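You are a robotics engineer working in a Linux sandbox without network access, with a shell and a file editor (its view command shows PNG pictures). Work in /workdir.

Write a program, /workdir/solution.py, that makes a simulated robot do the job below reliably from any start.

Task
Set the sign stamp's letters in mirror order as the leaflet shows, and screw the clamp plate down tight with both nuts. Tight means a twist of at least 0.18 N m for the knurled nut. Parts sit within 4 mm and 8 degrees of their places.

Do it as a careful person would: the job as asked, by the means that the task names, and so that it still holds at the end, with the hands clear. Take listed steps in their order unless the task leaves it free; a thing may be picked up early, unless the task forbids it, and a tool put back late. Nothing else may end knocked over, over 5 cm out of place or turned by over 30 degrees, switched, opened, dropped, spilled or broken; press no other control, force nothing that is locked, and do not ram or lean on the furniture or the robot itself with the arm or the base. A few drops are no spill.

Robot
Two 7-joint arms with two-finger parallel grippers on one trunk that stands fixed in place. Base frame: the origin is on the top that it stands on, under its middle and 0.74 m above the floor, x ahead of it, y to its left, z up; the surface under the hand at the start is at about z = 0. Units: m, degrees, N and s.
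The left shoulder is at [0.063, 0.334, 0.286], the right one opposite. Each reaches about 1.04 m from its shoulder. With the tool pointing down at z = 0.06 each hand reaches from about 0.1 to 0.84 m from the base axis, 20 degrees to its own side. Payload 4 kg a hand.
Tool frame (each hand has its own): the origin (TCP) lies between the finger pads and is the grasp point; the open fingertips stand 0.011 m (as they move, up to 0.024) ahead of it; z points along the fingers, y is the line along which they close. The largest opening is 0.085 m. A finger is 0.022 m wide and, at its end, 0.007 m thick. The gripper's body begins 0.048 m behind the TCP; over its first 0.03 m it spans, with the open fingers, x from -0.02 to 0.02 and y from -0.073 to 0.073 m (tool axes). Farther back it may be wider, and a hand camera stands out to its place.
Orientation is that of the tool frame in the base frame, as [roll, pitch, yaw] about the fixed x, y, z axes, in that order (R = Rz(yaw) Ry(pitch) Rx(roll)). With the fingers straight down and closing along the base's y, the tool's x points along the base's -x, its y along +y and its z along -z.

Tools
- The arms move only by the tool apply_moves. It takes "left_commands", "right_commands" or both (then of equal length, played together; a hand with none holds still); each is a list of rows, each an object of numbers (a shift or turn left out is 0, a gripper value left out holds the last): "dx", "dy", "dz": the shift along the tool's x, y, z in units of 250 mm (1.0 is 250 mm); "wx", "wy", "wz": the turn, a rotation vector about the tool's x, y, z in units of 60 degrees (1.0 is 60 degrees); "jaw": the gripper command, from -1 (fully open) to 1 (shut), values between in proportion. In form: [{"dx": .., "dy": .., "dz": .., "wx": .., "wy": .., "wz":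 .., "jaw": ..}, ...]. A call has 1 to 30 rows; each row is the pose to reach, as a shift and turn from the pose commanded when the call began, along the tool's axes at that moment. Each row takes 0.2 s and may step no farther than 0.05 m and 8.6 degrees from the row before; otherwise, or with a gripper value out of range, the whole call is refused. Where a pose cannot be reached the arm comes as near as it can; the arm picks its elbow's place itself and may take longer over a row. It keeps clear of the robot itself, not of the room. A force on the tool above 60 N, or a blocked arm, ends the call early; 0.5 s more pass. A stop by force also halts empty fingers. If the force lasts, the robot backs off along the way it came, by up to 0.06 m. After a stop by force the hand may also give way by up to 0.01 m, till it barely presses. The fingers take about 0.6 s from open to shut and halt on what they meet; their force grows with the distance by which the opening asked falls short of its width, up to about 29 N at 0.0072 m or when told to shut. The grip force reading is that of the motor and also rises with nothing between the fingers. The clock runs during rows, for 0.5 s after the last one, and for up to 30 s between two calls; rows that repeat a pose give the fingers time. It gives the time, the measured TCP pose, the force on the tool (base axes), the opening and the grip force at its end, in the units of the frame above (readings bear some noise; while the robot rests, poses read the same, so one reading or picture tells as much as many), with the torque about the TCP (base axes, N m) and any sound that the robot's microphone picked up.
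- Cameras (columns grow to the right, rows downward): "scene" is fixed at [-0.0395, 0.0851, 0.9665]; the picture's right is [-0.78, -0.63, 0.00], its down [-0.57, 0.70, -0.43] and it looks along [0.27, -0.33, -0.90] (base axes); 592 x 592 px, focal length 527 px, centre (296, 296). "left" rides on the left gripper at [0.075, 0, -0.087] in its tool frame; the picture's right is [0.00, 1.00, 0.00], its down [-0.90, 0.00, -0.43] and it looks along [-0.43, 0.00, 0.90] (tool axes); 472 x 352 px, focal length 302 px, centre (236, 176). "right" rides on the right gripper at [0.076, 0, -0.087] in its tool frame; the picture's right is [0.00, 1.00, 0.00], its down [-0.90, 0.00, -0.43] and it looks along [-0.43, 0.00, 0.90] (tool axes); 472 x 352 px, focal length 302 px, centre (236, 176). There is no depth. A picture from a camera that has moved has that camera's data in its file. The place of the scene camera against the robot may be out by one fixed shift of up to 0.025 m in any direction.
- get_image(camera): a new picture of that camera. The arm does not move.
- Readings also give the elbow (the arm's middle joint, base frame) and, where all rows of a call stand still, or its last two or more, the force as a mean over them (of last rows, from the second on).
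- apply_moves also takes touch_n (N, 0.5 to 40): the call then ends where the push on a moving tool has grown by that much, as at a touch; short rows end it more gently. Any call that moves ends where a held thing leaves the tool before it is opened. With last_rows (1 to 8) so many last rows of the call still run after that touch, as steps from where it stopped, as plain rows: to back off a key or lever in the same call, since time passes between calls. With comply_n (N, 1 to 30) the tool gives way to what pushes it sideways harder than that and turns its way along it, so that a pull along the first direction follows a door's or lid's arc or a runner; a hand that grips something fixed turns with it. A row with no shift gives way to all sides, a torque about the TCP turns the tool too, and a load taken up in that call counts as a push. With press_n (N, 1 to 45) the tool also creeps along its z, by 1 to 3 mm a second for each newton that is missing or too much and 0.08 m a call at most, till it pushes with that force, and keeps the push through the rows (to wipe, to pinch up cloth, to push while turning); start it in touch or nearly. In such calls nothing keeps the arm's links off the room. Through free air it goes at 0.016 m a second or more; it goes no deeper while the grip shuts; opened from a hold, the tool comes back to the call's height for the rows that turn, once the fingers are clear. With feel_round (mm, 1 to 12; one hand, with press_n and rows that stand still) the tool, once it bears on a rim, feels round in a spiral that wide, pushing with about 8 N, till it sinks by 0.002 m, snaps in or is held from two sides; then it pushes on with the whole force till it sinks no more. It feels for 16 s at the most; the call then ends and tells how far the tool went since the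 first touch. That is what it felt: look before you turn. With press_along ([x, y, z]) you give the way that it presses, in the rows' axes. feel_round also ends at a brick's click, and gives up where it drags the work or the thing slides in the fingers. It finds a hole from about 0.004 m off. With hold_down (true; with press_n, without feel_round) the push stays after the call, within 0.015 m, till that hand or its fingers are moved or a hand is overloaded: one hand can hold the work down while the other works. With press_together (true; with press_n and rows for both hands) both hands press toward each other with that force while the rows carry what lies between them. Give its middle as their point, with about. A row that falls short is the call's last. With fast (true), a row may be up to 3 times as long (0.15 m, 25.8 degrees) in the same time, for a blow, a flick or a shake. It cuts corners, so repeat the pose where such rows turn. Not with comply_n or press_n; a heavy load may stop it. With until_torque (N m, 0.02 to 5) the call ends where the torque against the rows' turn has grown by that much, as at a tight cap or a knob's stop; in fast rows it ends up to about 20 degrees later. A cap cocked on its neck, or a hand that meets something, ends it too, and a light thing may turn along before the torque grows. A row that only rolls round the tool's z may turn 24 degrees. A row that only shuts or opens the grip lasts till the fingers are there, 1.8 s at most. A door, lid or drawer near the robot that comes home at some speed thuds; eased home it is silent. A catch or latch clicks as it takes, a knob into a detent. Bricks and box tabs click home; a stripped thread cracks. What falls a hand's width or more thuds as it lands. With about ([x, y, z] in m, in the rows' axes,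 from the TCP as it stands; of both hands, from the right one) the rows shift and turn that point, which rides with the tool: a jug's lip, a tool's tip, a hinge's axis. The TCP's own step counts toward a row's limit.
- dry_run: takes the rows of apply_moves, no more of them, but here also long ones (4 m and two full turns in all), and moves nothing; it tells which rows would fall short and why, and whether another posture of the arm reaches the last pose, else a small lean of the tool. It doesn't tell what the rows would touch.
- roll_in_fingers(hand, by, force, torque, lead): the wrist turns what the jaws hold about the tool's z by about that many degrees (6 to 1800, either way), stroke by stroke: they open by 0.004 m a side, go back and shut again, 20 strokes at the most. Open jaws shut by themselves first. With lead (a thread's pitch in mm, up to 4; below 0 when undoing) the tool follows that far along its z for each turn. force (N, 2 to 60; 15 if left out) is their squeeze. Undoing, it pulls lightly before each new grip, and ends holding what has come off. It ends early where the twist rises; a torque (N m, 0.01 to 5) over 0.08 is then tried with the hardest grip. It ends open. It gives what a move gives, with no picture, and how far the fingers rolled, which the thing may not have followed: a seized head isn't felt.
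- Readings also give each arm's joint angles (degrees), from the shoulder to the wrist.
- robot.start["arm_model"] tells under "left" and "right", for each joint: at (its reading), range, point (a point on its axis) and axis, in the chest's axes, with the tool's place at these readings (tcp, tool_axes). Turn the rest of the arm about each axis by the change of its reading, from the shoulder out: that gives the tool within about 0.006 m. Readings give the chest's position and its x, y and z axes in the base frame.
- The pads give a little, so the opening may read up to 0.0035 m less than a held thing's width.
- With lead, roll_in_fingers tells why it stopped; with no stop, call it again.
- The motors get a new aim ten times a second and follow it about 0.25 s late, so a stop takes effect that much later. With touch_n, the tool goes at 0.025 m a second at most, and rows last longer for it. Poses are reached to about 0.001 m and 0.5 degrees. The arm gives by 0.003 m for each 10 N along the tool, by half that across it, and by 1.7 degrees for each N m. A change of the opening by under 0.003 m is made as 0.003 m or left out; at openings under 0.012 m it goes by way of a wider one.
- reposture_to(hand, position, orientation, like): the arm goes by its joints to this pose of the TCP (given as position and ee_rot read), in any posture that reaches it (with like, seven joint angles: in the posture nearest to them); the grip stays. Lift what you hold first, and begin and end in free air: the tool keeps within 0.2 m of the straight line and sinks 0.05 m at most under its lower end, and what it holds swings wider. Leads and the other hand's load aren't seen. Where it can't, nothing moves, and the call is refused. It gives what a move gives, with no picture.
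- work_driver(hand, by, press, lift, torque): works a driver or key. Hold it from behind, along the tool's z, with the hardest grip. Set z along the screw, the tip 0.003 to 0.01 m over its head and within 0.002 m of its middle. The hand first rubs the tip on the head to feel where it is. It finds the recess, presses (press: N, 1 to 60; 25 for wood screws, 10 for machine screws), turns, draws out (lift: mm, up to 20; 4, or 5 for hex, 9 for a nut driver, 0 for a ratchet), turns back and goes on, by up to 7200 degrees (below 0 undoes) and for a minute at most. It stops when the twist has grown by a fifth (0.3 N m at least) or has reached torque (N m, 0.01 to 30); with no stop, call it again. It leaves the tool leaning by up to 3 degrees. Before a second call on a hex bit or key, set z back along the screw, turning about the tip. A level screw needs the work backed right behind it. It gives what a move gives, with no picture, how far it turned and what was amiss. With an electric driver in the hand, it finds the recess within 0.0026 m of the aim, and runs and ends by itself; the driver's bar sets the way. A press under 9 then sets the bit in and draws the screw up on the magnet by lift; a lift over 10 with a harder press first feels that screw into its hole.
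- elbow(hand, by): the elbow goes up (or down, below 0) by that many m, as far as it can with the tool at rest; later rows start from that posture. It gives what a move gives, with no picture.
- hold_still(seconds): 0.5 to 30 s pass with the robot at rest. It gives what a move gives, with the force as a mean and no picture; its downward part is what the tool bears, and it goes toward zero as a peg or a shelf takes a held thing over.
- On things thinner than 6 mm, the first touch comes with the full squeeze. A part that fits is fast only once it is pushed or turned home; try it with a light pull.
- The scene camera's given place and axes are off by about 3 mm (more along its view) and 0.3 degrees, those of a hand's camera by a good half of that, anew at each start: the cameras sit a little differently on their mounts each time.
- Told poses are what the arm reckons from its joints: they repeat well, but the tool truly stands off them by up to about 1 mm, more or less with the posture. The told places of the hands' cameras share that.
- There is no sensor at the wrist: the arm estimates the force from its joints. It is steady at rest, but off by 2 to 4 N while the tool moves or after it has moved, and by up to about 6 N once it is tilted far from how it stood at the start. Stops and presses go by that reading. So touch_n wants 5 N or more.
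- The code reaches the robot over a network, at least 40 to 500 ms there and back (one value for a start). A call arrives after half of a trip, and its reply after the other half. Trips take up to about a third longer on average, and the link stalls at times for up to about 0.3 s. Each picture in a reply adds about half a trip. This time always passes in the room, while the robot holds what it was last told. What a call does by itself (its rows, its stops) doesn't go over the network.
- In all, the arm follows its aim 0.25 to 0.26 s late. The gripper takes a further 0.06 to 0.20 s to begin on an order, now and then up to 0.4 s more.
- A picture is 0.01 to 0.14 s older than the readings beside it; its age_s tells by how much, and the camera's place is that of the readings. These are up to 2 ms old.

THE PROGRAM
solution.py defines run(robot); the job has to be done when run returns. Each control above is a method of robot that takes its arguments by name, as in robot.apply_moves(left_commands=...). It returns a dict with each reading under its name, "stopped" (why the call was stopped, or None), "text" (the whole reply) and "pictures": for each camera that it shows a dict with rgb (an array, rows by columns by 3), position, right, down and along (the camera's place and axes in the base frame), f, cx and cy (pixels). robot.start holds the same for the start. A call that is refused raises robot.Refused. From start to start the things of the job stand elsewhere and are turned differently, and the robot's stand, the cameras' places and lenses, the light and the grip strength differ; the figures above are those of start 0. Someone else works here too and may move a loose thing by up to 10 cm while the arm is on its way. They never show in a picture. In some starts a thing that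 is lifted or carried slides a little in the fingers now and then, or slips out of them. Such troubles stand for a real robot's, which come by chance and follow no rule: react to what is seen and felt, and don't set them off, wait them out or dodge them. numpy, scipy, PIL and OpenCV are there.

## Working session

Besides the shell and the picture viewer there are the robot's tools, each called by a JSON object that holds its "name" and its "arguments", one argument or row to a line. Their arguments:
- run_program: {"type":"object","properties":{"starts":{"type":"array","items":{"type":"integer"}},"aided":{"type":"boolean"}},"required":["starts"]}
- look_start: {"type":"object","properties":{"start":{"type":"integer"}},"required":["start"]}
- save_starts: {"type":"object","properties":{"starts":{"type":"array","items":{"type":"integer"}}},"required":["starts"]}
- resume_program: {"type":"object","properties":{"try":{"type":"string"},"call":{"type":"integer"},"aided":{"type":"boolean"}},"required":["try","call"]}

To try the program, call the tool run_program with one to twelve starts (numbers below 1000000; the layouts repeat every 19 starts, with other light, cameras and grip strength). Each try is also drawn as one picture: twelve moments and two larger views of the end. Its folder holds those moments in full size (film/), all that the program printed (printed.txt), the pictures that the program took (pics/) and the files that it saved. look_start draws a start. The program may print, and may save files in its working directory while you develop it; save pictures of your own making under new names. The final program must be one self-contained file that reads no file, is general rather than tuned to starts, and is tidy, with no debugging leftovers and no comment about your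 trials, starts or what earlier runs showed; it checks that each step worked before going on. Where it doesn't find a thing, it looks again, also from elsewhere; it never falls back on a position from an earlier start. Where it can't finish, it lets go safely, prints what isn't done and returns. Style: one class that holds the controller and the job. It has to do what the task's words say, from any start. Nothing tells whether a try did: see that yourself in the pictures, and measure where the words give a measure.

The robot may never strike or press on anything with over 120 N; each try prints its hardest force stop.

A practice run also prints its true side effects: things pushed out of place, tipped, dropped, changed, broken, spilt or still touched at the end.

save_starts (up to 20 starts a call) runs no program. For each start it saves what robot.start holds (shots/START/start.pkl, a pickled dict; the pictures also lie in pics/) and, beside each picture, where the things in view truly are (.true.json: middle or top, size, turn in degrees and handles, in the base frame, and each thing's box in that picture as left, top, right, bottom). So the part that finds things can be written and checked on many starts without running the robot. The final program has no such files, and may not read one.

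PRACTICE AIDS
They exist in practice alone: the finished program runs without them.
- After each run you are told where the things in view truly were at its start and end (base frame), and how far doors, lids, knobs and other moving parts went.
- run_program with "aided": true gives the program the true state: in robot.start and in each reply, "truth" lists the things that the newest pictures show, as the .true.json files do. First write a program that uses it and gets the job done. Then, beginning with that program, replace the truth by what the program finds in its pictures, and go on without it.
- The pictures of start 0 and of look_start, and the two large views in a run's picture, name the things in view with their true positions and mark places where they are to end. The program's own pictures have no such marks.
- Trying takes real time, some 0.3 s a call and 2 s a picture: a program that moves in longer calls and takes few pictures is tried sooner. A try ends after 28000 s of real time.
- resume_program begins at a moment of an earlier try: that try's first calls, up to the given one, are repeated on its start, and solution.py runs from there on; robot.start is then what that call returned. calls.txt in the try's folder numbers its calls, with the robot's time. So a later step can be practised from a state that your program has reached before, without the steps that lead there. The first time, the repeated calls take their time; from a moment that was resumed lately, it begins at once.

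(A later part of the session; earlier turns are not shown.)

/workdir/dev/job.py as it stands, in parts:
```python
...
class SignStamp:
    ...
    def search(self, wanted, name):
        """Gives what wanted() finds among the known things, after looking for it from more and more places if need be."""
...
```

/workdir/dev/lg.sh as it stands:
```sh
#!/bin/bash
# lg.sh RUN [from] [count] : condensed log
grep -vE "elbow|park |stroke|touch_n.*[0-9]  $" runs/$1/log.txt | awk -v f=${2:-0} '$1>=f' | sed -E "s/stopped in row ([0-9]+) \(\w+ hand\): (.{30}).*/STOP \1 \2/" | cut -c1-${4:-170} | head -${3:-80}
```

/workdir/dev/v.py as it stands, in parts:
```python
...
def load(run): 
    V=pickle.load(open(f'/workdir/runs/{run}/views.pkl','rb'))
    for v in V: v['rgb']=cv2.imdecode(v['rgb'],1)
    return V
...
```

View /workdir/dev/a.png

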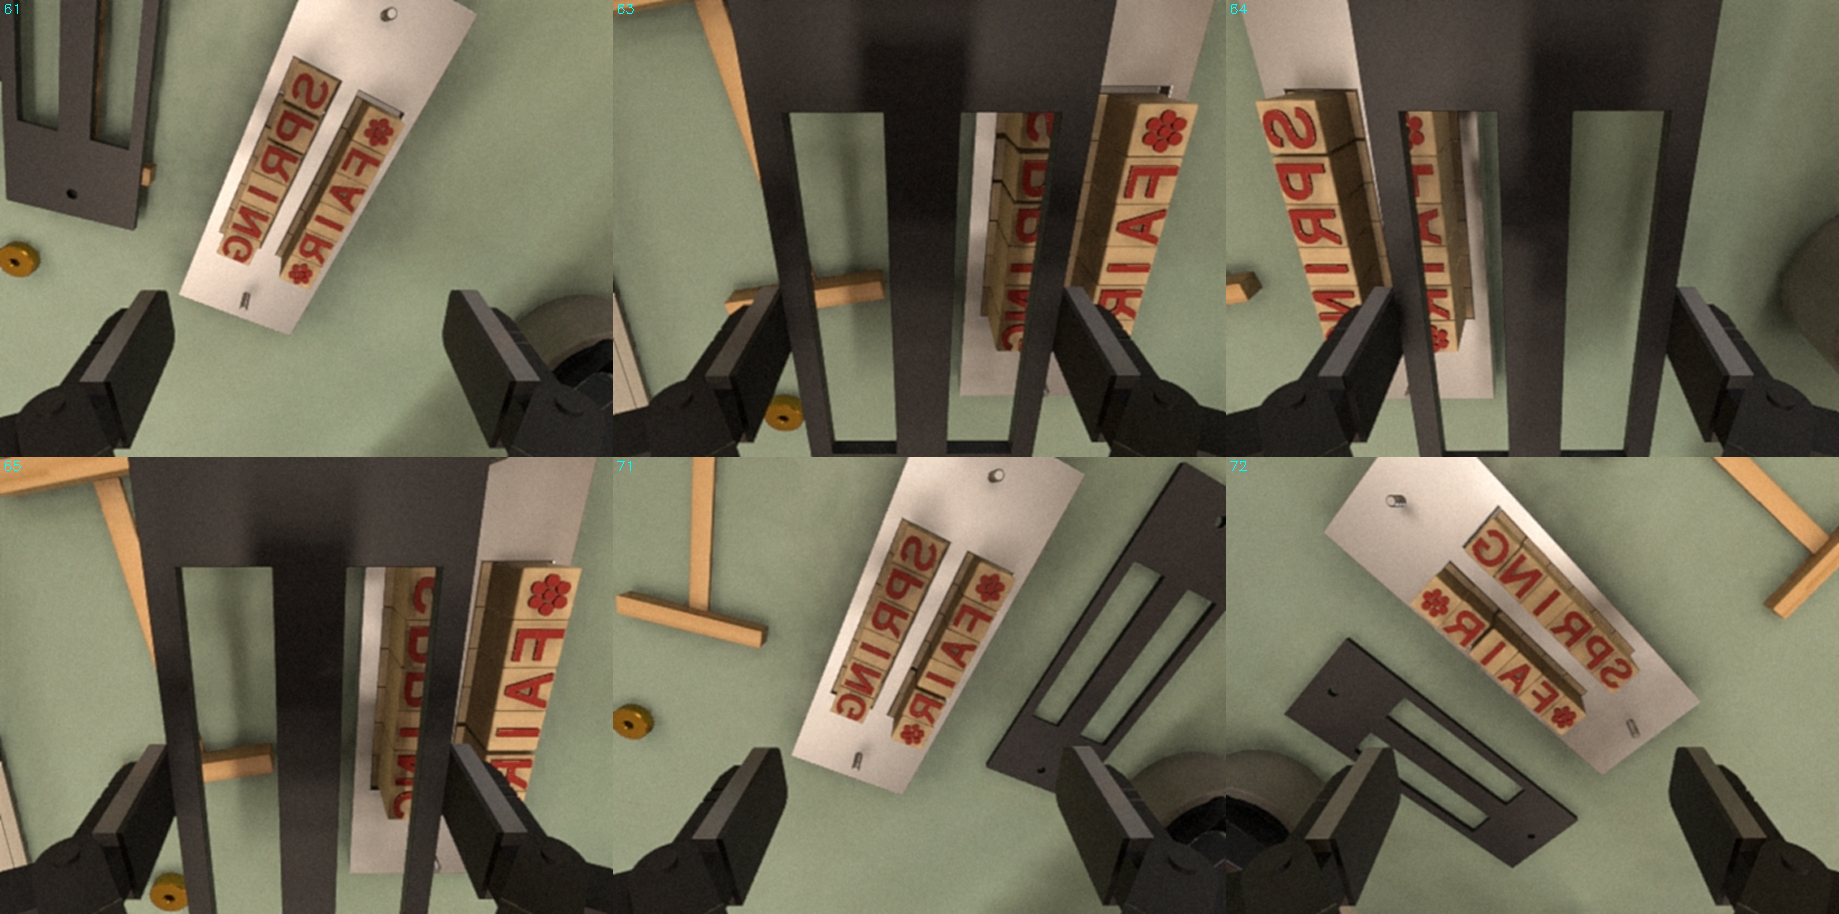

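```bash
cd /workdir && for f in runs/*/log.txt; do if grep -q "seat_plate" $f; then echo "== $f"; awk '/ seat_plate/{p=1} p&&/play|grip|bed view|FAILED|sits plate/{print} /sits plate|FAILED seat_plate|seat_nut/{p=0}' $f | sed -E "s/stopped in row ([0-9]+) \(\w+ hand\): (.{22}).*/STOP \1 \2/" | cut -c1-190 | head -9; fi; done; ls runs | tail -50 | tr '\n' ' '
```

```text
== runs/015_start0/log.txt
 474.9   grip view60 True [-1.2, -0.6, 0.0, -0.1, -0.1, -0.0] sup [0.9232 272]
 474.9   bed view60 True [0.5, -0.5, 0.1] sup [0.7327 111]
 479.9   play left 13 {'touch_n': 6.0} err [0.7, 0.6, -25.6, -0.1, -0.2, -0.3] F [-0.1, 0.4, -1.0] w 0.082 STOP 7 the force on the tool 
 487.4    play left 2 {'press_n': 8.0, 'feel_round': 2} err [-2.4, -0.4, 25.3, -0.3, 0.9, 0.2] F [-0.8, -0.4, 1.7] w 0.082 STOP 2 it sank and bears agai
 491.0   bed view61 True [-0.2, 0.6, -0.0] sup [1 107]
 496.9   play left 11 {'touch_n': 8.0} err [-0.3, 0.0, -0.0, -0.0, -0.0, -0.1] F [-1.1, 1.8, -0.5] w 0.0388  
 504.2   grip view63 True [0.8, 0.3, 0.4, 1.9, 0.1, 0.0] sup [0.8695 63]
 504.2   bed view63 True [-0.4, -0.0, 0.0] sup [0.7731 98]
 507.8   play left 5 {'touch_n': 6.0} err [0.3, -0.4, -0.4, -0.3, 0.1, -0.0] F [-0.3, 1.2, -0.7] w 0.0239 STOP 5 the force on the tool 
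== runs/015_start2/log.txt
 460.3   grip view54 True [0.1, -0.2, 0.7, -0.1, 0.4, -0.0] sup [0.9195 264]
 460.3   bed view54 True [0.1, -0.8, 0.0] sup [0.8201 113]
 465.6   play left 13 {'touch_n': 6.0} err [0.1, -0.0, -19.2, -0.0, 0.1, -0.1] F [-0.4, 0.6, -0.1] w 0.082 STOP 8 the force on the tool 
 469.7    play left 2 {'press_n': 8.0, 'feel_round': 2} err [-0.8, 0.7, 17.6, 0.2, 0.3, 0.4] F [-1.5, 0.0, -0.2] w 0.082 STOP 2 it sank and bears agai
 473.7   bed view55 True [-0.2, 0.5, 0.0] sup [0.9775 108]
 481.4   play left 10 {'touch_n': 8.0} err [0.2, 0.2, 0.0, 0.0, -0.0, -0.2] F [-0.9, 0.0, 0.1] w 0.0388  
 488.4   grip view57 True [-0.2, -0.5, 0.2, -1.5, -0.0, 0.0] sup [0.8931 69]
 488.4   bed view57 True [0.0, -0.7, 0.1] sup [0.8407 100]
 492.0   play left 5 {'touch_n': 6.0} err [-0.1, -0.3, 0.2, 0.1, 0.3, -0.1] F [-1.4, 0.6, 0.4] w 0.0256 STOP 5 the force on the tool 
== runs/021_start5/log.txt
405  545.7   grip view68 True [0.3, 0.3, 0.3, -0.0, 0.1, -0.1] sup [0.89 260]
405  545.7   bed view68 True [0.0, 0.0, 0.2] sup [0.8039 109]
408  550.7   play left 13 {'touch_n': 6.0} err [-0.8, -0.2, -17.9, 0.0, -0.1, 0.1] F [-2.3, -0.7, -2.8] w 0.0821 STOP 8 the force on the tool 
409  562.9    play left 2 {'press_n': 8.0, 'feel_round': 2} err [-1.6, -6.1, 15.9, 0.0, 0.1, 0.3] F [-2.2, 2.1, 5.8] w 0.0821  {'the left tool went since the first touch': [-0.0057, 0.0032, 
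413  567.2   bed view69 True [0.2, -6.4, -0.8] sup [0.9224 156]
418  573.8   play left 10 {'touch_n': 8.0} err [-0.0, -0.4, 0.8, -0.1, -0.1, -0.2] F [-1.1, 1.5, -1.1] w 0.0391  
424  579.0   grip view71 True [-0.3, 0.3, 0.7, -0.8, -0.0, 0.0] sup [0.7313 67]
424  579.0   bed view71 True [1.2, -0.2, -0.1] sup [0.7538 86]
426  582.4   play left 5 {'touch_n': 6.0} err [0.7, -0.3, -3.1, 0.1, 0.2, 0.1] F [0.8, 1.1, -0.8] w 0.0239 STOP 5 the force on the tool 
== runs/021_start6/log.txt
293  430.1   grip view55 True [-0.2, 0.4, 0.7, 0.1, 0.3, 0.1] sup [0.9185 262]
293  430.1   bed view55 True [0.2, -0.8, 0.1] sup [0.7099 112]
296  435.1   play left 13 {'touch_n': 6.0} err [0.8, -0.7, -25.1, 0.0, -0.3, -0.2] F [1.1, 0.6, 1.2] w 0.0819 STOP 7 the force on the tool 
297  440.9    play left 2 {'press_n': 8.0, 'feel_round': 2} err [-1.6, 0.2, 23.0, 0.1, 3.5, 0.5] F [0.7, 1.3, 0.3] w 0.0819 STOP 2 it sank and bears agai
301  444.5   bed view56 True [0.0, 0.6, -0.1] sup [0.9971 107]
306  451.5   play left 10 {'touch_n': 8.0} err [0.3, -0.2, 1.2, 0.0, -0.2, 0.1] F [1.5, 0.6, 1.3] w 0.0387  
312  458.9   grip view58 True [-0.2, -2.2, -1.4, -2.4, -0.0, 0.0] sup [0.8352 69]
312  458.9   bed view58 True [0.7, 0.0, -0.0] sup [0.7103 82]
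314  462.4   play left 5 {'touch_n': 6.0} err [-0.4, 0.4, -1.4, -0.3, -0.2, 0.1] F [1.2, -0.8, -1.1] w 0.0259 STOP 5 the force on the tool 
== runs/023_start3/log.txt
355  532.7  grip view65 True [0.4, 0.0, 0.3, -0.0, -0.2, 0.0] sup [0.9271 271]
355  532.7  bed view65 True [-0.4, -0.3, 0.1] sup [0.8215 221]
358  538.3  play left 13 {'touch_n': 6.0} err [0.8, -0.3, -25.8, -0.0, -0.2, 0.1] F [1.0, -0.8, 3.9] w 0.0819 STOP 6 the force on the tool 
359  542.8   play left 2 {'press_n': 8.0, 'feel_round': 2} err [-1.4, 0.4, 6.3, -0.7, -2.3, -0.5] F [-0.5, -0.7, 1.0] w 0.0819 STOP 2 it sank and bears agai
360  548.0   play left 2 {'press_n': 8.0, 'feel_round': 2} err [-0.2, 0.2, 18.9, 0.6, 2.6, 0.3] F [1.7, -0.9, 4.3] w 0.0819 STOP 2 it sank and bears agai
364  552.0 bed view66 True [1.2, -0.5, 0.0] sup [0.6526 479]
364  552.0 sits plate None 1 1 0.9625 198 1 [-2.6, -0.2, -0.1, -0.4, -0.5, -0.0]
== runs/023_start4/log.txt
379  582.0  grip view63 True [-0.6, -0.7, 0.1, -0.1, 0.2, 0.0] sup [0.8994 272]
379  582.0  bed view63 True [0.1, -0.1, 0.1] sup [0.7759 222]
382  587.7  play left 13 {'touch_n': 6.0} err [-0.1, -0.0, -28.9, -0.1, -0.2, -0.1] F [-2.2, -0.2, 0.0] w 0.0819 STOP 5 the force on the tool 
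383  592.8   play left 2 {'press_n': 8.0, 'feel_round': 2} err [-0.9, 0.0, 9.5, -1.2, -3.5, -0.3] F [-0.5, -0.4, -0.8] w 0.0819 STOP 2 it sank and bears agai
384  596.0   play left 2 {'press_n': 8.0, 'feel_round': 2} err [-0.3, 0.1, 9.1, 1.0, 1.8, -0.3] F [-1.4, 2.0, 2.3] w 0.0819 STOP 2 it sank and bears agai
388  599.5  grip view64 True [-0.4, -0.3, 0.7, 0.0, 3.1, 0.0] sup [0.9357 250]
388  599.5  bed view64 True [1.1, 0.2, 0.0] sup [0.6911 216]
391  605.2  play left 13 {'touch_n': 6.0} err [2.3, -0.2, -30.0, -0.2, -0.2, 0.2] F [-1.5, 0.8, -0.7] w 0.0819 STOP 5 the force on the tool 
392  622.5   play left 2 {'press_n': 8.0, 'feel_round': 2} err [1.4, 0.4, 5.1, -0.3, -1.2, 0.7] F [-1.7, 0.3, 6.6] w 0.0819  {'the left tool went since the first touch': [-0.0003, -0.0014, -
== runs/023_start8/log.txt
355  535.4  grip view64 True [-0.6, 0.2, 0.7, -0.1, -0.1, -0.2] sup [0.8745 266]
355  535.4  bed view64 True [0.1, -0.2, -0.1] sup [0.8645 226]
358  540.5  play right 13 {'touch_n': 6.0} err [0.1, 0.3, -19.3, -0.1, -0.2, 0.1] F [-0.7, 0.1, 1.1] w 0.0819 STOP 8 the force on the tool 
359  559.0   play right 2 {'press_n': 8.0, 'feel_round': 2} err [-0.5, -1.3, 17.7, 0.2, 0.3, -0.3] F [-1.6, -0.9, 8.5] w 0.0819  {'the right tool went since the first touch': [-0.0014, -0.00
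363  563.3 bed view65 True [-0.7, -1.5, 0.7] sup [0.8795 481]
363  563.3 sits plate None 1 1 0.9031 196 1 [1.7, 0.0, -0.2, -0.0, 0.6, -0.2]
002_start1 003_start0 005_start0 006_start0 007_start0 008_start0 009_start0 010_start0 011_start0 012_start1 013_start20 014_start12 014_start17 014_start2 014_start5 014_start8 014_start9 015_start0 015_start2 016_start0 017_start0 018_start0 019_start0 020_start0 021_start3 021_start4 021_start5 021_start6 022_start10 022_start4 022_start7 023_start1 023_start3 023_start4 023_start8 
```

```bash
cd /workdir && grep -nE "^(38[234]|39[23]) " runs/023_start4/log.txt | cut -c1-700; bash dev/lg.sh 023_start4 255 14 210
```

```text
223:382  587.7  play left 13 {'touch_n': 6.0} err [-0.1, -0.0, -28.9, -0.1, -0.2, -0.1] F [-2.2, -0.2, 0.0] w 0.0819 stopped in row 5 (left hand): the force on the tool changed by as much as was asked; the commanded pose now lies on the row's line, as far along as the tool got {'stops so far': 1, 'stopped in row 5 (left hand)': "the force on the tool changed by as much as was asked; the commanded pose now lies on the row's line, as far along as the tool got"}
224:382  587.7  feel_in left 2
225:383  592.8   play left 2 {'press_n': 8.0, 'feel_round': 2} err [-0.9, 0.0, 9.5, -1.2, -3.5, -0.3] F [-0.5, -0.4, -0.8] w 0.0819 stopped in row 2 (left hand): it sank and bears again, or is held from two sides; the commanded pose is now the measured one {'the left tool went since the first touch': [-0.0006, 0.0013, -0.0065], 'stops so far': 1, 'stopped in row 2 (left hand)': 'it sank and bears again, or is held from two sides; the commanded pose is now the measured one'}
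226:383  592.8  feel_in left 2
227:384  596.0   play left 2 {'press_n': 8.0, 'feel_round': 2} err [-0.3, 0.1, 9.1, 1.0, 1.8, -0.3] F [-1.4, 2.0, 2.3] w 0.0819 stopped in row 2 (left hand): it sank and bears again, or is held from two sides; the commanded pose is now the measured one {'the left tool went since the first touch': [-0.0007, 0.0011, -0.007], 'stops so far': 1, 'stopped in row 2 (left hand)': 'it sank and bears again, or is held from two sides; the commanded pose is now the measured one'}
232:392  622.5   play left 2 {'press_n': 8.0, 'feel_round': 2} err [1.4, 0.4, 5.1, -0.3, -1.2, 0.7] F [-1.7, 0.3, 6.6] w 0.0819  {'the left tool went since the first touch': [-0.0003, -0.0014, -0.0035], 'stops so far': 1}
233:392  622.5  feel_in left 2
234:393  639.4   play left 2 {'press_n': 8.0, 'feel_round': 2} err [-0.8, -1.3, 0.2, -0.2, 0.1, -1.1] F [-4.5, 1.7, 8.2] w 0.0819  {'the left tool went since the first touch': [0.0012, 0.0009, -0.0003], 'stops so far': 1}
255  399.4 seat_stamp right the F stamp of the lower row
260  413.1  grip view48 True [-1.1, -0.6, -0.8, 0.1, 0.0, 0.0] sup [0.8587 109]
260  413.1  bed view48 True [0.2, 1.0, 0.1] sup [0.8464 160]
267  424.0 bed view49 True [-0.2, -0.0, -0.0] sup [0.8493 214]
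267  424.0 sits stamp F 1 1 0.8848 157 0.9851 [0.6, -0.1, -0.1, -0.0, 0.8, -0.2]
270  429.2 observe right view50 dnnp
270  429.2 take way(right stamp:daisy:loose P(0.2295 -0.4127 0.0403 y162.4 l20.0))
275  436.9 put_aside right the daisy stamp of the lower row
279  447.9  observe right view51 nnp
279  447.9  grip view51 True [0.1, 0.3, -1.3, 0.1, 0.0, 0.0] sup [0.8842 56]
281  452.3  play right 10 {'touch_n': 6.0} err [0.6, -0.2, -2.2, -0.2, 0.1, 0.2] F [0.9, 0.0, 2.9] w 0.0196 STOP 10 the force on the tool changed 
285  456.0  observe right view52 dnnp
288  460.3 DRY FAIL left [15.16, 0.31, 0.34, 99.84, -0.03, 0.2] [-73.55, 0.7, 0.04, 146.26, 0.0, -0.0]
289  460.3 DRY FAIL left [15.16, 0.31, 0.34, 99.84, -0.03, 0.2] [-73.55, 0.7, 0.04, 146.26, 0.0, -0.0]
```

```bash
cd /workdir && grep -v "sits stamp" runs/023_start4/log.txt > /tmp/l.txt; mkdir -p runs/tmp; cp /tmp/l.txt runs/tmp/log.txt; bash dev/lg.sh tmp 468 110 150; cat dev/x4.py | head -40
```

```text
468  774.7 observe left view81 AFIdnnp STRAY stamp [0.242, 0.008, 0.03, 2.0] n3 s0.79 f0.37
468  774.7 take way(left stamp:F:loose P(0.2470 -0.0547 0.0530 y-86.2 l0.0))
470  780.3  play left 10 {'touch_n': 8.0} err [0.2, -0.2, 1.0, 0.1, -0.3, 0.1] F [-2.6, 1.6, 0.6] w 0.0357  {'stops so far': 1}
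473  784.4 put_aside left
476  786.1  observe left view82 AIdnnp STRAY stamp [0.242, 0.008, 0.03, 2.0] n3 s0.79 f0.37
476  786.1  grip view82 True [2.1, -0.8, -0.1, 0.3, -2.5, 0.1] sup [0.3365 147]
478  792.7  play left 10 {'touch_n': 6.0} err [-0.7, 0.2, -4.8, 0.2, 0.0, -0.3] F [-2.4, 1.3, 2.5] w 0.022 STOP 10 the force on the tool changed 
482  796.5  observe left view83 AFIddnnp STRAY stamp [0.242, 0.008, 0.03, 2.0] n3 s0.79 f0.37
482  796.5 inspect
486  803.2  bed view84 True [-0.1, -0.2, -0.0] sup [0.6627 308]
489  808.4  bed view85 True [0.2, -0.2, -0.0] sup [0.8379 240]
492  812.5 observe left view86 AFIddnnp STRAY stamp [0.242, 0.008, 0.03, 2.0] n3 s0.79 f0.37
492  812.5 forget stamp:A:loose
492  812.5 look_round
496  818.1  observe left view87 FIddnnp STRAY stamp [0.242, 0.008, 0.03, 1.0] n3 s0.75 f0.36
499  823.9  observe left view88 FIddnnp STRAY stamp [0.242, 0.008, 0.03, 1.0] n3 s0.75 f0.36
503  830.7  observe left view89 FIddnnp STRAY stamp [0.242, 0.008, 0.029, 2.0] n3 s0.78 f0.53
503  830.7 inspect
507  835.6  bed view90 True [-0.5, -0.1, 0.1] sup [0.7449 223]
510  840.8  bed view91 True [0.3, 0.1, -0.1] sup [0.8388 241]
513  845.7 observe left view92 FIddnnp STRAY stamp [0.242, 0.008, 0.029, 1.0] n3 s0.77 f0.59
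513  845.7 forget stamp:daisy:loose
513  845.7 look_round
517  850.8  observe left view93 AFIdnnp STRAY stamp [0.242, 0.008, 0.029, 1.0] n3 s0.76 f0.62
517  850.8 inspect
521  854.5  bed view94 True [0.0, -0.0, 0.1] sup [0.734 233]
524  859.8  bed view95 True [0.1, 0.1, -0.1] sup [0.8325 241]
527  863.7 observe left view96 AFIdnnp STRAY stamp [0.242, 0.008, 0.029, 1.0] n3 s0.76 f0.62
527  863.7 forget stamp:None:stray
527  863.7 look_round
531  869.9  observe left view97 AFIdnnp STRAY stamp [0.242, 0.008, 0.035, 0.0] n1 s0.81 f0.86
531  869.9 inspect
535  873.1  bed view98 True [-0.2, -0.1, 0.0] sup [0.665 307]
538  878.4  bed view99 True [0.1, 0.2, -0.0] sup [0.8403 238]
541  885.4 observe left view100 AFIdnnp STRAY stamp [0.243, 0.008, 0.029, 3.0] n2 s0.63 f0.80
541  885.4 take way(left stamp:None:stray P(0.2438 0.0082 0.0518 y93.8 l2.9))
543  890.9  play left 10 {'touch_n': 8.0} err [0.1, 0.1, 0.5, 0.1, 0.1, 0.1] F [-1.7, 0.5, 0.8] w 0.0364  {'stops so far': 1}
546  894.8 put_aside left
549  897.1  observe left view101 AFIdnnp
549  897.1  grip view101 True [-1.4, -0.3, 0.4, 0.0, -0.4, -0.0] sup [0.9164 48]
551  901.5  play left 10 {'touch_n': 6.0} err [-0.1, -0.2, -3.0, -0.1, 0.0, -0.1] F [-2.0, -0.6, 1.7] w 0.022 STOP 10 the force on the tool changed 
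554  905.1  forget stamp:None:loose
554  905.1 look_round
558  908.4  observe left view102 AFIRdnnp
558  908.4 inspect
561  910.8  bed view103 True [-0.7, -0.5, 0.1] sup [0.747 252]
565  917.0  bed view104 True [0.5, 0.1, -0.1] sup [0.8347 241]
568  921.7 observe left view105 AFIRdnnp
568  921.7 take way(left stamp:R:loose P(0.3287 0.1038 0.0410 y-130.9 l0.0))
570  925.7  play left 10 {'touch_n': 8.0} err [-0.2, -0.0, 0.3, -0.2, -0.0, 0.1] F [-2.4, 0.8, 0.9] w 0.0364  {'stops so far': 1}
573  929.6 seat_stamp left the R stamp of the lower row
576  931.9  grip view106 True [-0.9, -0.6, -0.4, 0.1, 0.0, -0.1] sup [0.8179 117]
576  931.9  bed view106 True [0.3, 0.5, 0.0] sup [0.8438 171]
578  937.9  play left 15 {'touch_n': 6.0} err [0.3, 0.1, -0.0, 0.1, -0.0, 0.2] F [-1.3, 1.9, 1.0] w 0.022  {'stops so far': 1}
579  939.2  play left 3 {'touch_n': 6.0} err [0.6, -0.5, 0.3, -0.2, 0.1, -0.1] F [-2.8, 0.4, 1.1] w 0.022  {'stops so far': 1}
583  942.9 bed view107 True [-0.1, -0.1, -0.0] sup [0.8034 203]
586  946.4 observe left view108 AFIdnnp
586  946.4 take way(left stamp:I:loose P(0.1835 0.0634 0.0410 y-118.9 l0.0))
588  950.6  play left 11 {'touch_n': 8.0} err [0.1, -0.2, 0.2, -0.2, -0.3, -0.0] F [-1.0, 0.3, -0.2] w 0.036  {'stops so far': 1}
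591  954.7 seat_stamp left the I stamp of the lower row
594  961.2  grip view109 True [3.0, -1.0, -0.3, 0.1, 0.3, 0.0] sup [0.2317 123]
594  961.2  bed view109 True [-0.7, 0.0, -0.0] sup [0.7659 172]
596  967.9  play left 15 {'touch_n': 6.0} err [-0.0, -0.2, -0.1, 0.0, -0.1, -0.0] F [-0.2, 0.4, 0.6] w 0.022  {'stops so far': 1}
597  969.2  play left 3 {'touch_n': 6.0} err [-0.3, 0.1, -0.6, -0.0, -0.0, -0.0] F [-1.6, 1.8, -0.2] w 0.022  {'stops so far': 1}
601  973.4 bed view110 True [-0.5, -0.2, -0.0] sup [0.8175 207]
604  976.8 observe left view111 AFdnnp
604  976.8 forget stamp:A:loose
604  976.8 look_round
607  979.0  observe left view112 Fdnnp
610  983.8  observe left view113 Fdnnp STRAY stamp [0.172, 0.041, 0.019, 13.0] n1 s0.70 f1.10
610  983.8 inspect
614  990.2  bed view114 True [0.6, 0.1, 0.1] sup [0.7199 252]
617  995.4  bed view115 True [0.1, -0.2, -0.1] sup [0.8179 269]
620  999.5 observe left view116 Fdnnp STRAY stamp [0.172, 0.04, 0.021, 15.0] n2 s0.93 f1.10
620  999.5 take way(left stamp:None:stray P(0.1755 0.0419 0.0437 y-27.0 l8.5))
622 1004.7  play left 10 {'touch_n': 8.0} err [-0.2, -0.1, 0.1, 0.1, 0.0, -0.0] F [-0.2, 0.8, -0.1] w 0.0339  {'stops so far': 1}
625 1008.6 put_aside left
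628 1010.8  observe left view117 Fdnnp
628 1010.8  grip view117 True [-1.4, 1.1, 0.3, 1.2, -0.2, -0.0] sup [0.8753 66]
630 1015.3  play left 10 {'touch_n': 6.0} err [0.8, 0.6, -2.2, -0.3, -0.0, -0.1] F [-1.3, -0.3, 1.3] w 0.0196 STOP 10 the force on the tool changed 
633 1019.0  forget stamp:None:loose
633 1019.0 look_round
637 1022.9  observe left view118 AFdnnp
637 1022.9 inspect
641 1026.3  bed view119 True [-0.2, 0.1, 0.1] sup [0.7075 248]
644 1031.5  bed view120 True [0.3, 0.1, -0.1] sup [0.8192 268]
647 1036.1 observe left view121 AFdnnp
647 1036.1 take way(left stamp:A:loose P(0.1795 0.0516 0.0410 y-116.7 l0.0))
649 1040.1  play left 10 {'touch_n': 8.0} err [1.1, 0.4, 0.4, 0.1, -0.2, -0.0] F [-1.8, 0.0, 1.5] w 0.0364  {'stops so far': 1}
652 1043.8 seat_stamp left the A stamp of the lower row
655 1045.7  grip view122 True [-1.0, -0.9, -0.6, 0.1, -0.3, -0.0] sup [0.9117 109]
655 1045.7  bed view122 True [0.7, -0.1, -0.0] sup [0.8112 145]
657 1051.7  play left 15 {'touch_n': 6.0} err [-0.2, 0.1, -0.3, -0.1, 0.2, 0.0] F [-1.2, 0.1, 2.6] w 0.022  {'stops so far': 1}
658 1053.0  play left 3 {'touch_n': 6.0} err [0.5, 0.1, 0.4, -0.0, 0.1, 0.0] F [-1.8, -0.1, 1.7] w 0.022  {'stops so far': 1}
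662 1057.2 bed view123 True [-0.1, 0.1, 0.0] sup [0.7238 206]
665 1060.3 observe left view124 Fdnnp
665 1060.3 take way(left stamp:F:loose P(0.3566 -0.0447 0.0410 y-85.0 l0.0))
667 1064.5  play left 11 {'touch_n': 8.0} err [0.1, 0.2, -0.0, -0.1, -0.0, 0.1] F [-0.9, 1.3, 1.0] w 0.036  {'stops so far': 1}
670 1068.4 seat_stamp left the F stamp of the lower row
673 1070.1  grip view125 True [1.5, -0.5, 1.2, 0.1, -0.6, 0.0] sup [0.83 111]
673 1070.1  bed view125 True [-4.2, 0.2, 0.0] sup [0.8016 180]
675 1074.3  play left 15 {'touch_n': 6.0} err [-0.1, 0.0, -37.9, -0.1, -0.1, 0.1] F [-1.8, 0.8, 0.7] w 0.022 STOP 4 the force on the tool changed 
679 1076.7  grip view126 True [0.1, -0.3, 0.4, 0.1, -0.3, 0.0] sup [0.8012 110]
679 1076.7  bed view126 True [0.0, -0.3, 0.0] sup [0.8041 176]
679 1076.7  close_row left the F stamp of the lower row
681 1081.9   play left 11 {'touch_n': 6.0} err [0.6, 0.1, 0.2, -0.0, 0.1, 0.1] F [-1.6, 0.9, 1.9] w 0.022  {'stops so far': 1}
682 1083.6   play left 5 {'touch_n': 6.0} err [1.4, -0.0, -0.2, -0.0, 0.3, 0.1] F [-1.2, -1.8, -1.0] w 0.022  {'stops so far': 1}
684 1086.4  play left 5 {'touch_n': 6.0} err [0.3, 0.3, -1.9, -0.0, 0.1, 0.1] F [-0.1, 0.5, 1.5] w 0.022 STOP 5 the force on the tool changed 
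685 1087.7  play left 3 {'touch_n': 6.0} err [0.9, -0.2, -0.0, 0.0, 0.2, 0.1] F [-1.6, -0.6, 0.4] w 0.022  {'stops so far': 1}
689 1091.9 bed view127 True [0.6, 0.2, -0.1] sup [0.8596 221]

class X(Dev):
    def do_job(s):
        s.get_ready()
        for y,gl in ROWS[:1]:
            for i,g in enumerate(gl[:3]): s.set_stamp(g,y,i)
        R=np.random.default_rng(int(abs(s.bed.pose[0,3])*1e6)); done=[]
        todo=[(t.kind,t.glyph) for t in s.known() if t.kind!='plate']
        for k,(kind,g) in enumerate(todo):
            try: h=s.fetch(kind,g,shift(0.03,0.021,POCKET_FLOOR))
            except RuntimeError as e: s.trace(str(e)); continue
            l=s.held[h]; where=('table','bed','table','plate','bed')[k%5] if kind=='stamp' else ('bed','table')[k%2]
            if where=='table': G=shift(*R.uniform(-.01,.01,2),R.uniform(-.02,.03))@s.tool(h)
            else:
                base=s.bed.pose if where=='bed' else s.plate.pose@shift(z=-.014)
                G=base@flat(R.uniform(-.08,.08),R.uniform(-.03,.03),R.uniform(-20,20),.066)@inv(l.grip)
                if not s.travel(h,G): G=s.tool(h)
            s.straight(h,G); a=R.uniform(0,6.3); d=np.r_[np.cos(a),np.sin(a),0]*R.uniform(0,.015)
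            s.play(h,[shift(*d*(j+1))@G for j in range(3)],.06); s.held[h]=None; l.state='gone'
            s.trace('DROP',kind,g,where,G)
            for j in range(3):
                pol=s.to_polar(h,shift(*G[:2,3],(.2,.14,.17)[j])@DOWN); pol[3]=np.clip(s.to_polar(h,G)[3]+(0,-60,60)[j],-150,150)
                if s.travel(h,s.from_polar(h,pol)[0],.085): s.look(h); s.pics[-1]['drop']=(k,kind,g,where)
Dev=X
```

```bash
cd /workdir && bash dev/lg.sh tmp 690 400 130 | grep -vE "bed view|inspect|look_round" | head -70; cat > dev/tr.py <<'E'
# tr.py RUN views [radius] : true poses (bed frame when near the bed) of things in given views
from v import *
V=load(sys.argv[1])
for i in eval(sys.argv[2]):
    T=V[i]['truth']
    print(i,V[i]['state']['t'],end=': ')
    if len(sys.argv)>3 and sys.argv[3]=='raw': print(T); continue
    pat=sys.argv[3] if len(sys.argv)>3 else ''
    import re
    print('; '.join('%s %s %s'%(t['name'][:16],np.round(np.array(t.get('middle',t.get('top')))*1e3).astype(int).tolist(),t.get('turn_deg',t.get('turn'))) for t in T if re.search(pat,t['name'])))
E
python dev/tr.py 023_start4 "[125]" raw | cut -c1-900
```

```text
692 1094.0 observe left view128 nnp
692 1094.0 forget stamp:daisy:gone
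696 1099.3  observe left view129 nnp
699 1103.6  observe left view130 nnp
703 1110.0  observe left view131 nnp
714 1126.6  unset stamp:I:set
714 1126.6   forget stamp:I:set
714 1126.6  unset stamp:P:loose
714 1126.6   forget stamp:P:loose
714 1126.6  unset stamp:R:loose
714 1126.6   forget stamp:R:loose
714 1126.6  unset stamp:N:set
714 1126.6   forget stamp:N:set
718 1130.4  observe left view135 Snnp
721 1135.7  observe left view136 Snnp STRAY stamp [0.249, -0.07, 0.034, 1.0] n1 s0.88 f1.03
725 1142.2  observe left view137 Snnp STRAY stamp [0.247, -0.071, 0.026, 1.0] n2 s0.73 f0.89
728 1146.4 observe left view138 Snnp STRAY stamp [0.248, -0.07, 0.029, 1.0] n3 s0.74 f0.92
728 1146.4 take way(left stamp:S:loose P(0.2905 -0.0701 0.0530 y4.2 l0.0))
730 1151.7  play left 10 {'touch_n': 8.0} err [-0.7, 0.4, -17.8, -0.0, 0.1, 0.1] F [-2.3, 2.0, 1.1] w 0.0339 STOP 8 the force on t
730 1151.7  forget stamp:S:loose
731 1153.0 FAILED take
735 1156.7  observe left view139 nnp STRAY stamp [0.247, -0.07, 0.028, 1.0] n3 s0.70 f0.89
739 1163.5  observe left view140 nnp STRAY stamp [0.248, -0.07, 0.029, 1.0] n3 s0.76 f0.82
743 1171.1  observe left view141 nnp STRAY stamp [0.247, -0.07, 0.029, 1.0] n3 s0.77 f0.81
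752 1181.7 observe left view144 nnp STRAY stamp [0.247, -0.071, 0.029, 1.0] n3 s0.81 f0.62
752 1181.7 take way(left stamp:None:stray P(0.2476 -0.0706 0.0516 y-83.9 l0.9))
754 1187.2  play left 10 {'touch_n': 8.0} err [-0.2, -0.1, 0.4, 0.1, 0.0, -0.2] F [-1.6, 0.5, 1.3] w 0.036  {'stops so far': 1}
757 1191.0 put_aside left
760 1192.8  observe left view145 nnp
760 1192.8  grip view145 True [2.1, 1.4, -1.4, -0.2, -0.2, -0.1] sup [0.8235 68]
762 1197.5  play left 10 {'touch_n': 6.0} err [0.5, 0.6, -1.9, 0.2, 0.0, -0.0] F [-2.6, 0.4, 3.8] w 0.022  {'stops so far': 1}
765 1201.4  forget stamp:None:loose
769 1205.5  observe left view146 dnnp STRAY stamp [0.286, -0.034, 0.038, 3.0] n1 s0.91 f0.45
772 1210.3  observe left view147 dnnp STRAY stamp [0.291, -0.052, 0.035, 5.0] n1 s0.72 f0.48
776 1216.8  observe left view148 dnnp STRAY stamp [0.291, -0.052, 0.035, 5.0] n1 s0.72 f0.48
790 1233.9 observe left view152 dnnp STRAY stamp [0.291, -0.052, 0.035, 5.0] n1 s0.72 f0.48 STRAY stamp [0.286, -0.032, 0.029, 2.0
790 1233.9 forget stamp:None:stray
794 1237.6  observe left view153 dnnp STRAY stamp [0.286, -0.032, 0.029, 2.0] n3 s0.70 f0.38
797 1242.7  observe left view154 dnnp STRAY stamp [0.286, -0.032, 0.029, 2.0] n3 s0.65 f0.40
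801 1249.6  observe left view155 dnnp STRAY stamp [0.286, -0.032, 0.027, 2.0] n3 s0.64 f0.41
815 1266.8 observe left view159 dnnp STRAY stamp [0.286, -0.032, 0.027, 2.0] n3 s0.64 f0.41
815 1266.8 forget stamp:None:stray
819 1271.0  observe left view160 dnnp
822 1275.8  observe left view161 dnnp
826 1282.5  observe left view162 dnnp
837 1295.7 survey  0
840 1300.7  observe left view166 dnnp
843 1303.9  observe left view167 dnnp
846 1307.1  observe left view168 dnnp
851 1316.7  observe right view169 dnnp STRAY stamp [0.288, -0.03, 0.027, 92.0] n1 s0.78 f0.39
854 1325.2 observe right view170 dnnp STRAY stamp [0.287, -0.031, 0.031, 4.0] n2 s0.77 f0.40
857 1330.3 observe right view171 dnnp STRAY stamp [0.286, -0.031, 0.029, 4.0] n3 s0.79 f0.38
857 1330.3 take way(right stamp:None:stray P(0.2864 -0.0303 0.0519 y4.7 l1.4))
859 1335.0  play right 10 {'touch_n': 8.0} err [-0.5, -1.0, -19.5, -0.0, -0.1, -0.1] F [0.4, -0.3, 3.0] w 0.0329 STOP 8 the force 
859 1335.0  forget stamp:None:stray
860 1336.2 FAILED take
863 1338.9  observe right view172 dnnp STRAY stamp [0.289, -0.052, 0.035, 0.0] n1 s0.72 f0.46
867 1344.7  observe right view173 dnnp STRAY stamp [0.289, -0.052, 0.035, 0.0] n1 s0.72 f0.46 STRAY stamp [0.286, -0.018, 0.031, 9
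871 1351.2  observe right view174 dnnp STRAY stamp [0.289, -0.052, 0.035, 0.0] n1 s0.72 f0.46 STRAY stamp [0.287, -0.031, 0.028, 1
881 1362.7 observe right view177 dnnp STRAY stamp [0.289, -0.052, 0.035, 0.0] n1 s0.72 f0.46 STRAY stamp [0.288, -0.032, 0.028, 2.
881 1362.7 forget stamp:None:stray
885 1367.8  observe right view178 dnnp STRAY stamp [0.288, -0.032, 0.027, 2.0] n3 s0.85 f0.37
888 1372.9  observe right view179 dnnp STRAY stamp [0.288, -0.031, 0.029, 2.0] n3 s0.78 f0.37
892 1379.0  observe right view180 dnnp STRAY stamp [0.287, -0.031, 0.028, 3.0] n3 s0.70 f0.40
905 1394.8 observe right view184 dnnp STRAY stamp [0.287, -0.03, 0.028, 1.0] n3 s0.73 f0.40
905 1394.8 take way(right stamp:None:stray P(0.2869 -0.0300 0.0511 y-174.7 l0.4))
907 1399.4  play right 10 {'touch_n': 8.0} err [0.0, 0.9, -20.0, 0.3, -0.0, -0.0] F [-0.4, -1.1, 2.0] w 0.0339 STOP 8 the force on
907 1399.4  forget stamp:None:stray
908 1400.7 FAILED take
912 1403.4  observe right view185 dnnp
125 1070.1: [{'name': 'type bed', 'centre': [0.266, -0.021, 0.018], 'size': [0.244, 0.09, 0.037], 'yaw': -85.0, 'tilt': 0, 'foot_top_z': [0.0, 0.037]}, {'name': 'letter s stamp', 'centre': [0.292, -0.069, 0.03], 'size': [0.02, 0.03, 0.037], 'yaw': -85.0, 'tilt': 0, 'foot_top_z': [0.011, 0.048]}, {'name': 'letter p stamp', 'centre': [0.29, -0.05, 0.03], 'size': [0.02, 0.03, 0.037], 'yaw': -85.0, 'tilt': 0, 'foot_top_z': [0.011, 0.048]}, {'name': 'letter r stamp', 'centre': [0.288, -0.03, 0.03], 'size': [0.02, 0.03, 0.037], 'yaw': -85.0, 'tilt': 0, 'foot_top_z': [0.011, 0.048]}, {'name': 'letter i stamp', 'centre': [0.245, -0.013, 0.03], 'size': [0.02, 0.03, 0.037], 'yaw': -85.0, 'tilt': 0, 'foot_top_z': [0.011, 0.048]}, {'name': 'letter n stamp', 'centre': [0.285, 0.01, 0.03], 'size': [0.02, 0.03, 0.037], 'yaw':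 95.0, 'tilt': 0, 'foot_top_z': [0.011, 0.048]}, {'name': 'letter g stamp', 'c
```

```bash
cd /workdir && cat > dev/tr.py <<'E'
# tr.py RUN views [pattern] : true poses of things in given views
from v import *
import re
V=load(sys.argv[1])
for i in eval(sys.argv[2]):
    T=V[i]['truth']; pat=sys.argv[3] if len(sys.argv)>3 else ''
    print(i,V[i]['state']['t'],end=': ')
    print('; '.join('%s %s y%.0f%s'%(re.sub('letter | stamp','',t['name'])[:14],np.round(np.array(t['centre'])*1e3).astype(int).tolist(),t['yaw'],' t%.0f'%t['tilt'] if t.get('tilt') else '') for t in T if re.search(pat,t['name']) and 'centre' in t))
E
python dev/tr.py 023_start4 "[64,71,87,92,93,111,124,125,127,128,133]" "stamp|bed"; grep -E "^(70[3-9]|71[0-4]) " runs/023_start4/log.txt | cut -c1-140;  python dev/v.py 023_start4 "[86,92,111,125,128,133]" 3 1.3
```

```text
64 599.5: type bed [266, -20, 18] y-85; s [291, -68, 30] y-85; p [289, -48, 30] y-85; r [288, -28, 30] y-85; i [244, -12, 30] y95; n [284, 11, 30] y95; g [283, 31, 30] y-85; daisy [241, 27, 30] y95; f [248, -51, 30] y-85; a [246, -32, 30] y-85; i [286, -8, 30] y95; r [243, 7, 30] y-85; daisy [249, -71, 30] y-85
71 712.9: type bed [266, -21, 18] y-85; s [292, -69, 30] y-85; p [290, -50, 30] y-85; r [289, -30, 30] y-85; i [245, -13, 30] y95; n [285, 9, 30] y95; g [283, 29, 30] y-85; daisy [241, 28, 30] y95; f [248, -53, 30] y-85; a [247, -33, 30] y-85; i [287, -11, 30] y95; r [243, 9, 30] y-85; daisy [250, -73, 30] y-85
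87 818.1: type bed [266, -21, 18] y-85; s [292, -69, 30] y-85; p [290, -50, 30] y-85; r [288, -30, 30] y-85; i [183, 61, 19] y61; n [285, 9, 30] y95; g [283, 29, 30] y-85; daisy [241, 28, 30] y95; f [358, -40, 19] y-85; a [174, 41, 22] y-117 t16; i [287, -11, 30] y95; r [243, 9, 30] y-85; daisy [359, -60, 19] y-85
92 845.7: type bed [266, -21, 18] y-85; s [292, -69, 30] y-85; p [290, -50, 30] y-85; r [288, -30, 30] y-85; i [183, 61, 19] y61; n [285, 9, 30] y95; g [283, 29, 30] y-85; daisy [241, 28, 30] y95; a [174, 41, 22] y-117 t16; i [287, -11, 30] y95; r [243, 9, 30] y-85; daisy [359, -60, 19] y-85
93 850.8: type bed [266, -21, 18] y-85; s [292, -69, 30] y-85; p [290, -50, 30] y-85; r [288, -30, 30] y-85; i [183, 61, 19] y61; n [285, 9, 30] y95; g [283, 29, 30] y-85; daisy [241, 28, 30] y95; f [358, -40, 19] y-85; a [174, 41, 22] y-117 t16; i [287, -11, 30] y95; r [243, 9, 30] y-85; daisy [359, -60, 19] y-85
111 976.8: type bed [266, -21, 18] y-85; s [292, -69, 30] y-85; p [290, -50, 30] y-85; r [288, -30, 30] y-85; i [245, -13, 30] y-85; n [285, 10, 30] y95; g [283, 29, 30] y-85; daisy [241, 28, 30] y95; a [174, 41, 22] y-117 t16; i [287, -11, 30] y95; r [243, 7, 30] y-85; daisy [359, -60, 19] y-85
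124 1060.3: type bed [266, -21, 18] y-85; s [292, -69, 30] y-85; p [290, -50, 30] y-85; r [288, -30, 30] y-85; i [245, -13, 30] y-85; n [285, 10, 30] y95; g [283, 29, 30] y-85; daisy [241, 28, 30] y95; f [358, -40, 19] y-85; a [246, -36, 30] y-85; i [287, -11, 30] y95; r [243, 7, 30] y-85; daisy [359, -60, 19] y-85
125 1070.1: type bed [266, -21, 18] y-85; s [292, -69, 30] y-85; p [290, -50, 30] y-85; r [288, -30, 30] y-85; i [245, -13, 30] y-85; n [285, 10, 30] y95; g [283, 29, 30] y-85; daisy [241, 28, 30] y95; f [247, -55, 82] y-85; a [246, -36, 30] y-85; i [287, -11, 30] y95; r [243, 7, 30] y-85; daisy [249, -76, 82] y-85
127 1091.9: type bed [266, -21, 18] y-85; s [292, -69, 30] y-85; p [290, -50, 30] y-85; r [288, -30, 30] y-85; i [244, -11, 30] y-85; n [285, 10, 30] y95; g [283, 29, 30] y-85; daisy [241, 28, 30] y95; f [248, -50, 30] y-85; a [246, -30, 30] y-85; i [287, -11, 30] y95; r [243, 9, 30] y-85; daisy [249, -69, 30] y-85
128 1094.0: type bed [266, -21, 18] y-85; s [292, -69, 30] y-85; p [290, -50, 30] y-85; r [288, -30, 30] y-85; i [244, -11, 30] y-85; n [285, 10, 30] y95; g [283, 29, 30] y-85; daisy [241, 28, 30] y95; f [248, -50, 30] y-85; a [246, -30, 30] y-85; i [287, -11, 30] y95; r [243, 9, 30] y-85; daisy [249, -69, 30] y-85
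133 1118.9: type bed [266, -21, 18] y-85; s [292, -69, 30] y-85; p [290, -50, 30] y-85; r [288, -30, 30] y-85; i [244, -11, 30] y-85; n [285, 10, 30] y95; g [283, 29, 30] y-85; daisy [241, 28, 30] y95; f [248, -50, 30] y-85; a [246, -30, 30] y-85; i [287, -11, 30] y95; r [243, 9, 30] y-85; daisy [249, -69, 30] y-85
703 1110.0  observe left view131 nnp
703 1110.0 inspect
706 1112.5  bed view132 True [-0.1, -0.2, 0.1] sup [0.7821 285]
709 1118.9  elbow left dt 1 -13.2 -> -13.1 moved 0.0001 
710 1118.9  bed view133 True [0.0, -0.0, -0.1] sup [0.802 303]
710 1118.9  sits stamp I 2 2 0.5984 204 0.8369 [1.2, 0.2, 9.1, 1.2, -0.5, -0.5]
710 1118.9  sits stamp daisy 2 2 0.897 180 0.9701 [-0.0, -0.3, -1.3, -0.3, -0.2, 0.4]
710 1118.9  sits stamp P 2 2 0.6347 248 0.9503 [1.4, 0.0, 5.3, -1.0, -0.3, -0.8]
710 1118.9  sits stamp F 2 2 0.7583 255 0.9789 [-0.1, -0.2, -0.4, 0.0, 0.5, -0.4]
710 1118.9  sits stamp R 2 2 0.5588 270 0.877 [1.0, 0.0, 5.8, -0.3, 0.3, 0.1]
710 1118.9  sits stamp I 2 2 0.7713 164 0.9751 [-0.5, -0.0, -0.7, 0.1, 0.6, 0.4]
710 1118.9  sits stamp N 2 2 0.5603 255 -0.01574 [-0.4, -0.0, 0.4, -0.4, -0.3, -0.2]
710 1118.9  sits stamp S 2 2 0.8308 254 0.9772 [2.0, -0.0, -0.1, -0.4, -0.5, -0.4]
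710 1118.9  sits stamp G 2 2 0.7306 198 0.9584 [-0.5, -0.2, -4.3, 0.6, 1.7, 0.3]
710 1118.9  sits stamp R 2 2 0.8017 234 0.9761 [-0.0, -0.1, -0.7, -0.1, 0.0, 0.0]
710 1118.9  sits stamp A 2 2 0.8333 214 0.981 [-0.5, -0.1, -0.0, 0.3, 0.6, 0.8]
713 1126.6  elbow left dt 1.9 -41.9 -> -14.2 moved 0.0008544 
714 1126.6  bed view134 True [-0.1, 0.1, 0.0] sup [0.7437 369]
714 1126.6  sits stamp I 2 2 0.4378 212 0.239 [2.1, -0.4, 1.6, 1.2, -1.6, 0.5]
714 1126.6  sits stamp P 2 2 0.6015 252 0.4293 [2.3, -0.8, -0.9, -1.3, -1.9, -0.7]
714 1126.6  sits stamp R 2 2 0.4731 269 0.6103 [2.3, -0.8, -0.4, -1.0, -1.2, 0.7]
714 1126.6  sits stamp N 2 2 0.545 292 -0.01302 [0.5, -0.1, 3.3, 1.9, -0.2, 0.2]
714 1126.6  sits stamp G 2 2 0.8177 215 0.9634 [2.4, -0.8, -1.1, -0.7, 0.5, 0.7]
714 1126.6  unset stamp:I:set
714 1126.6   forget stamp:I:set
714 1126.6  unset stamp:P:loose
714 1126.6   forget stamp:P:loose
714 1126.6  unset stamp:R:loose
714 1126.6   forget stamp:R:loose
714 1126.6  unset stamp:N:set
714 1126.6   forget stamp:N:set
714 1126.6 look_round
```

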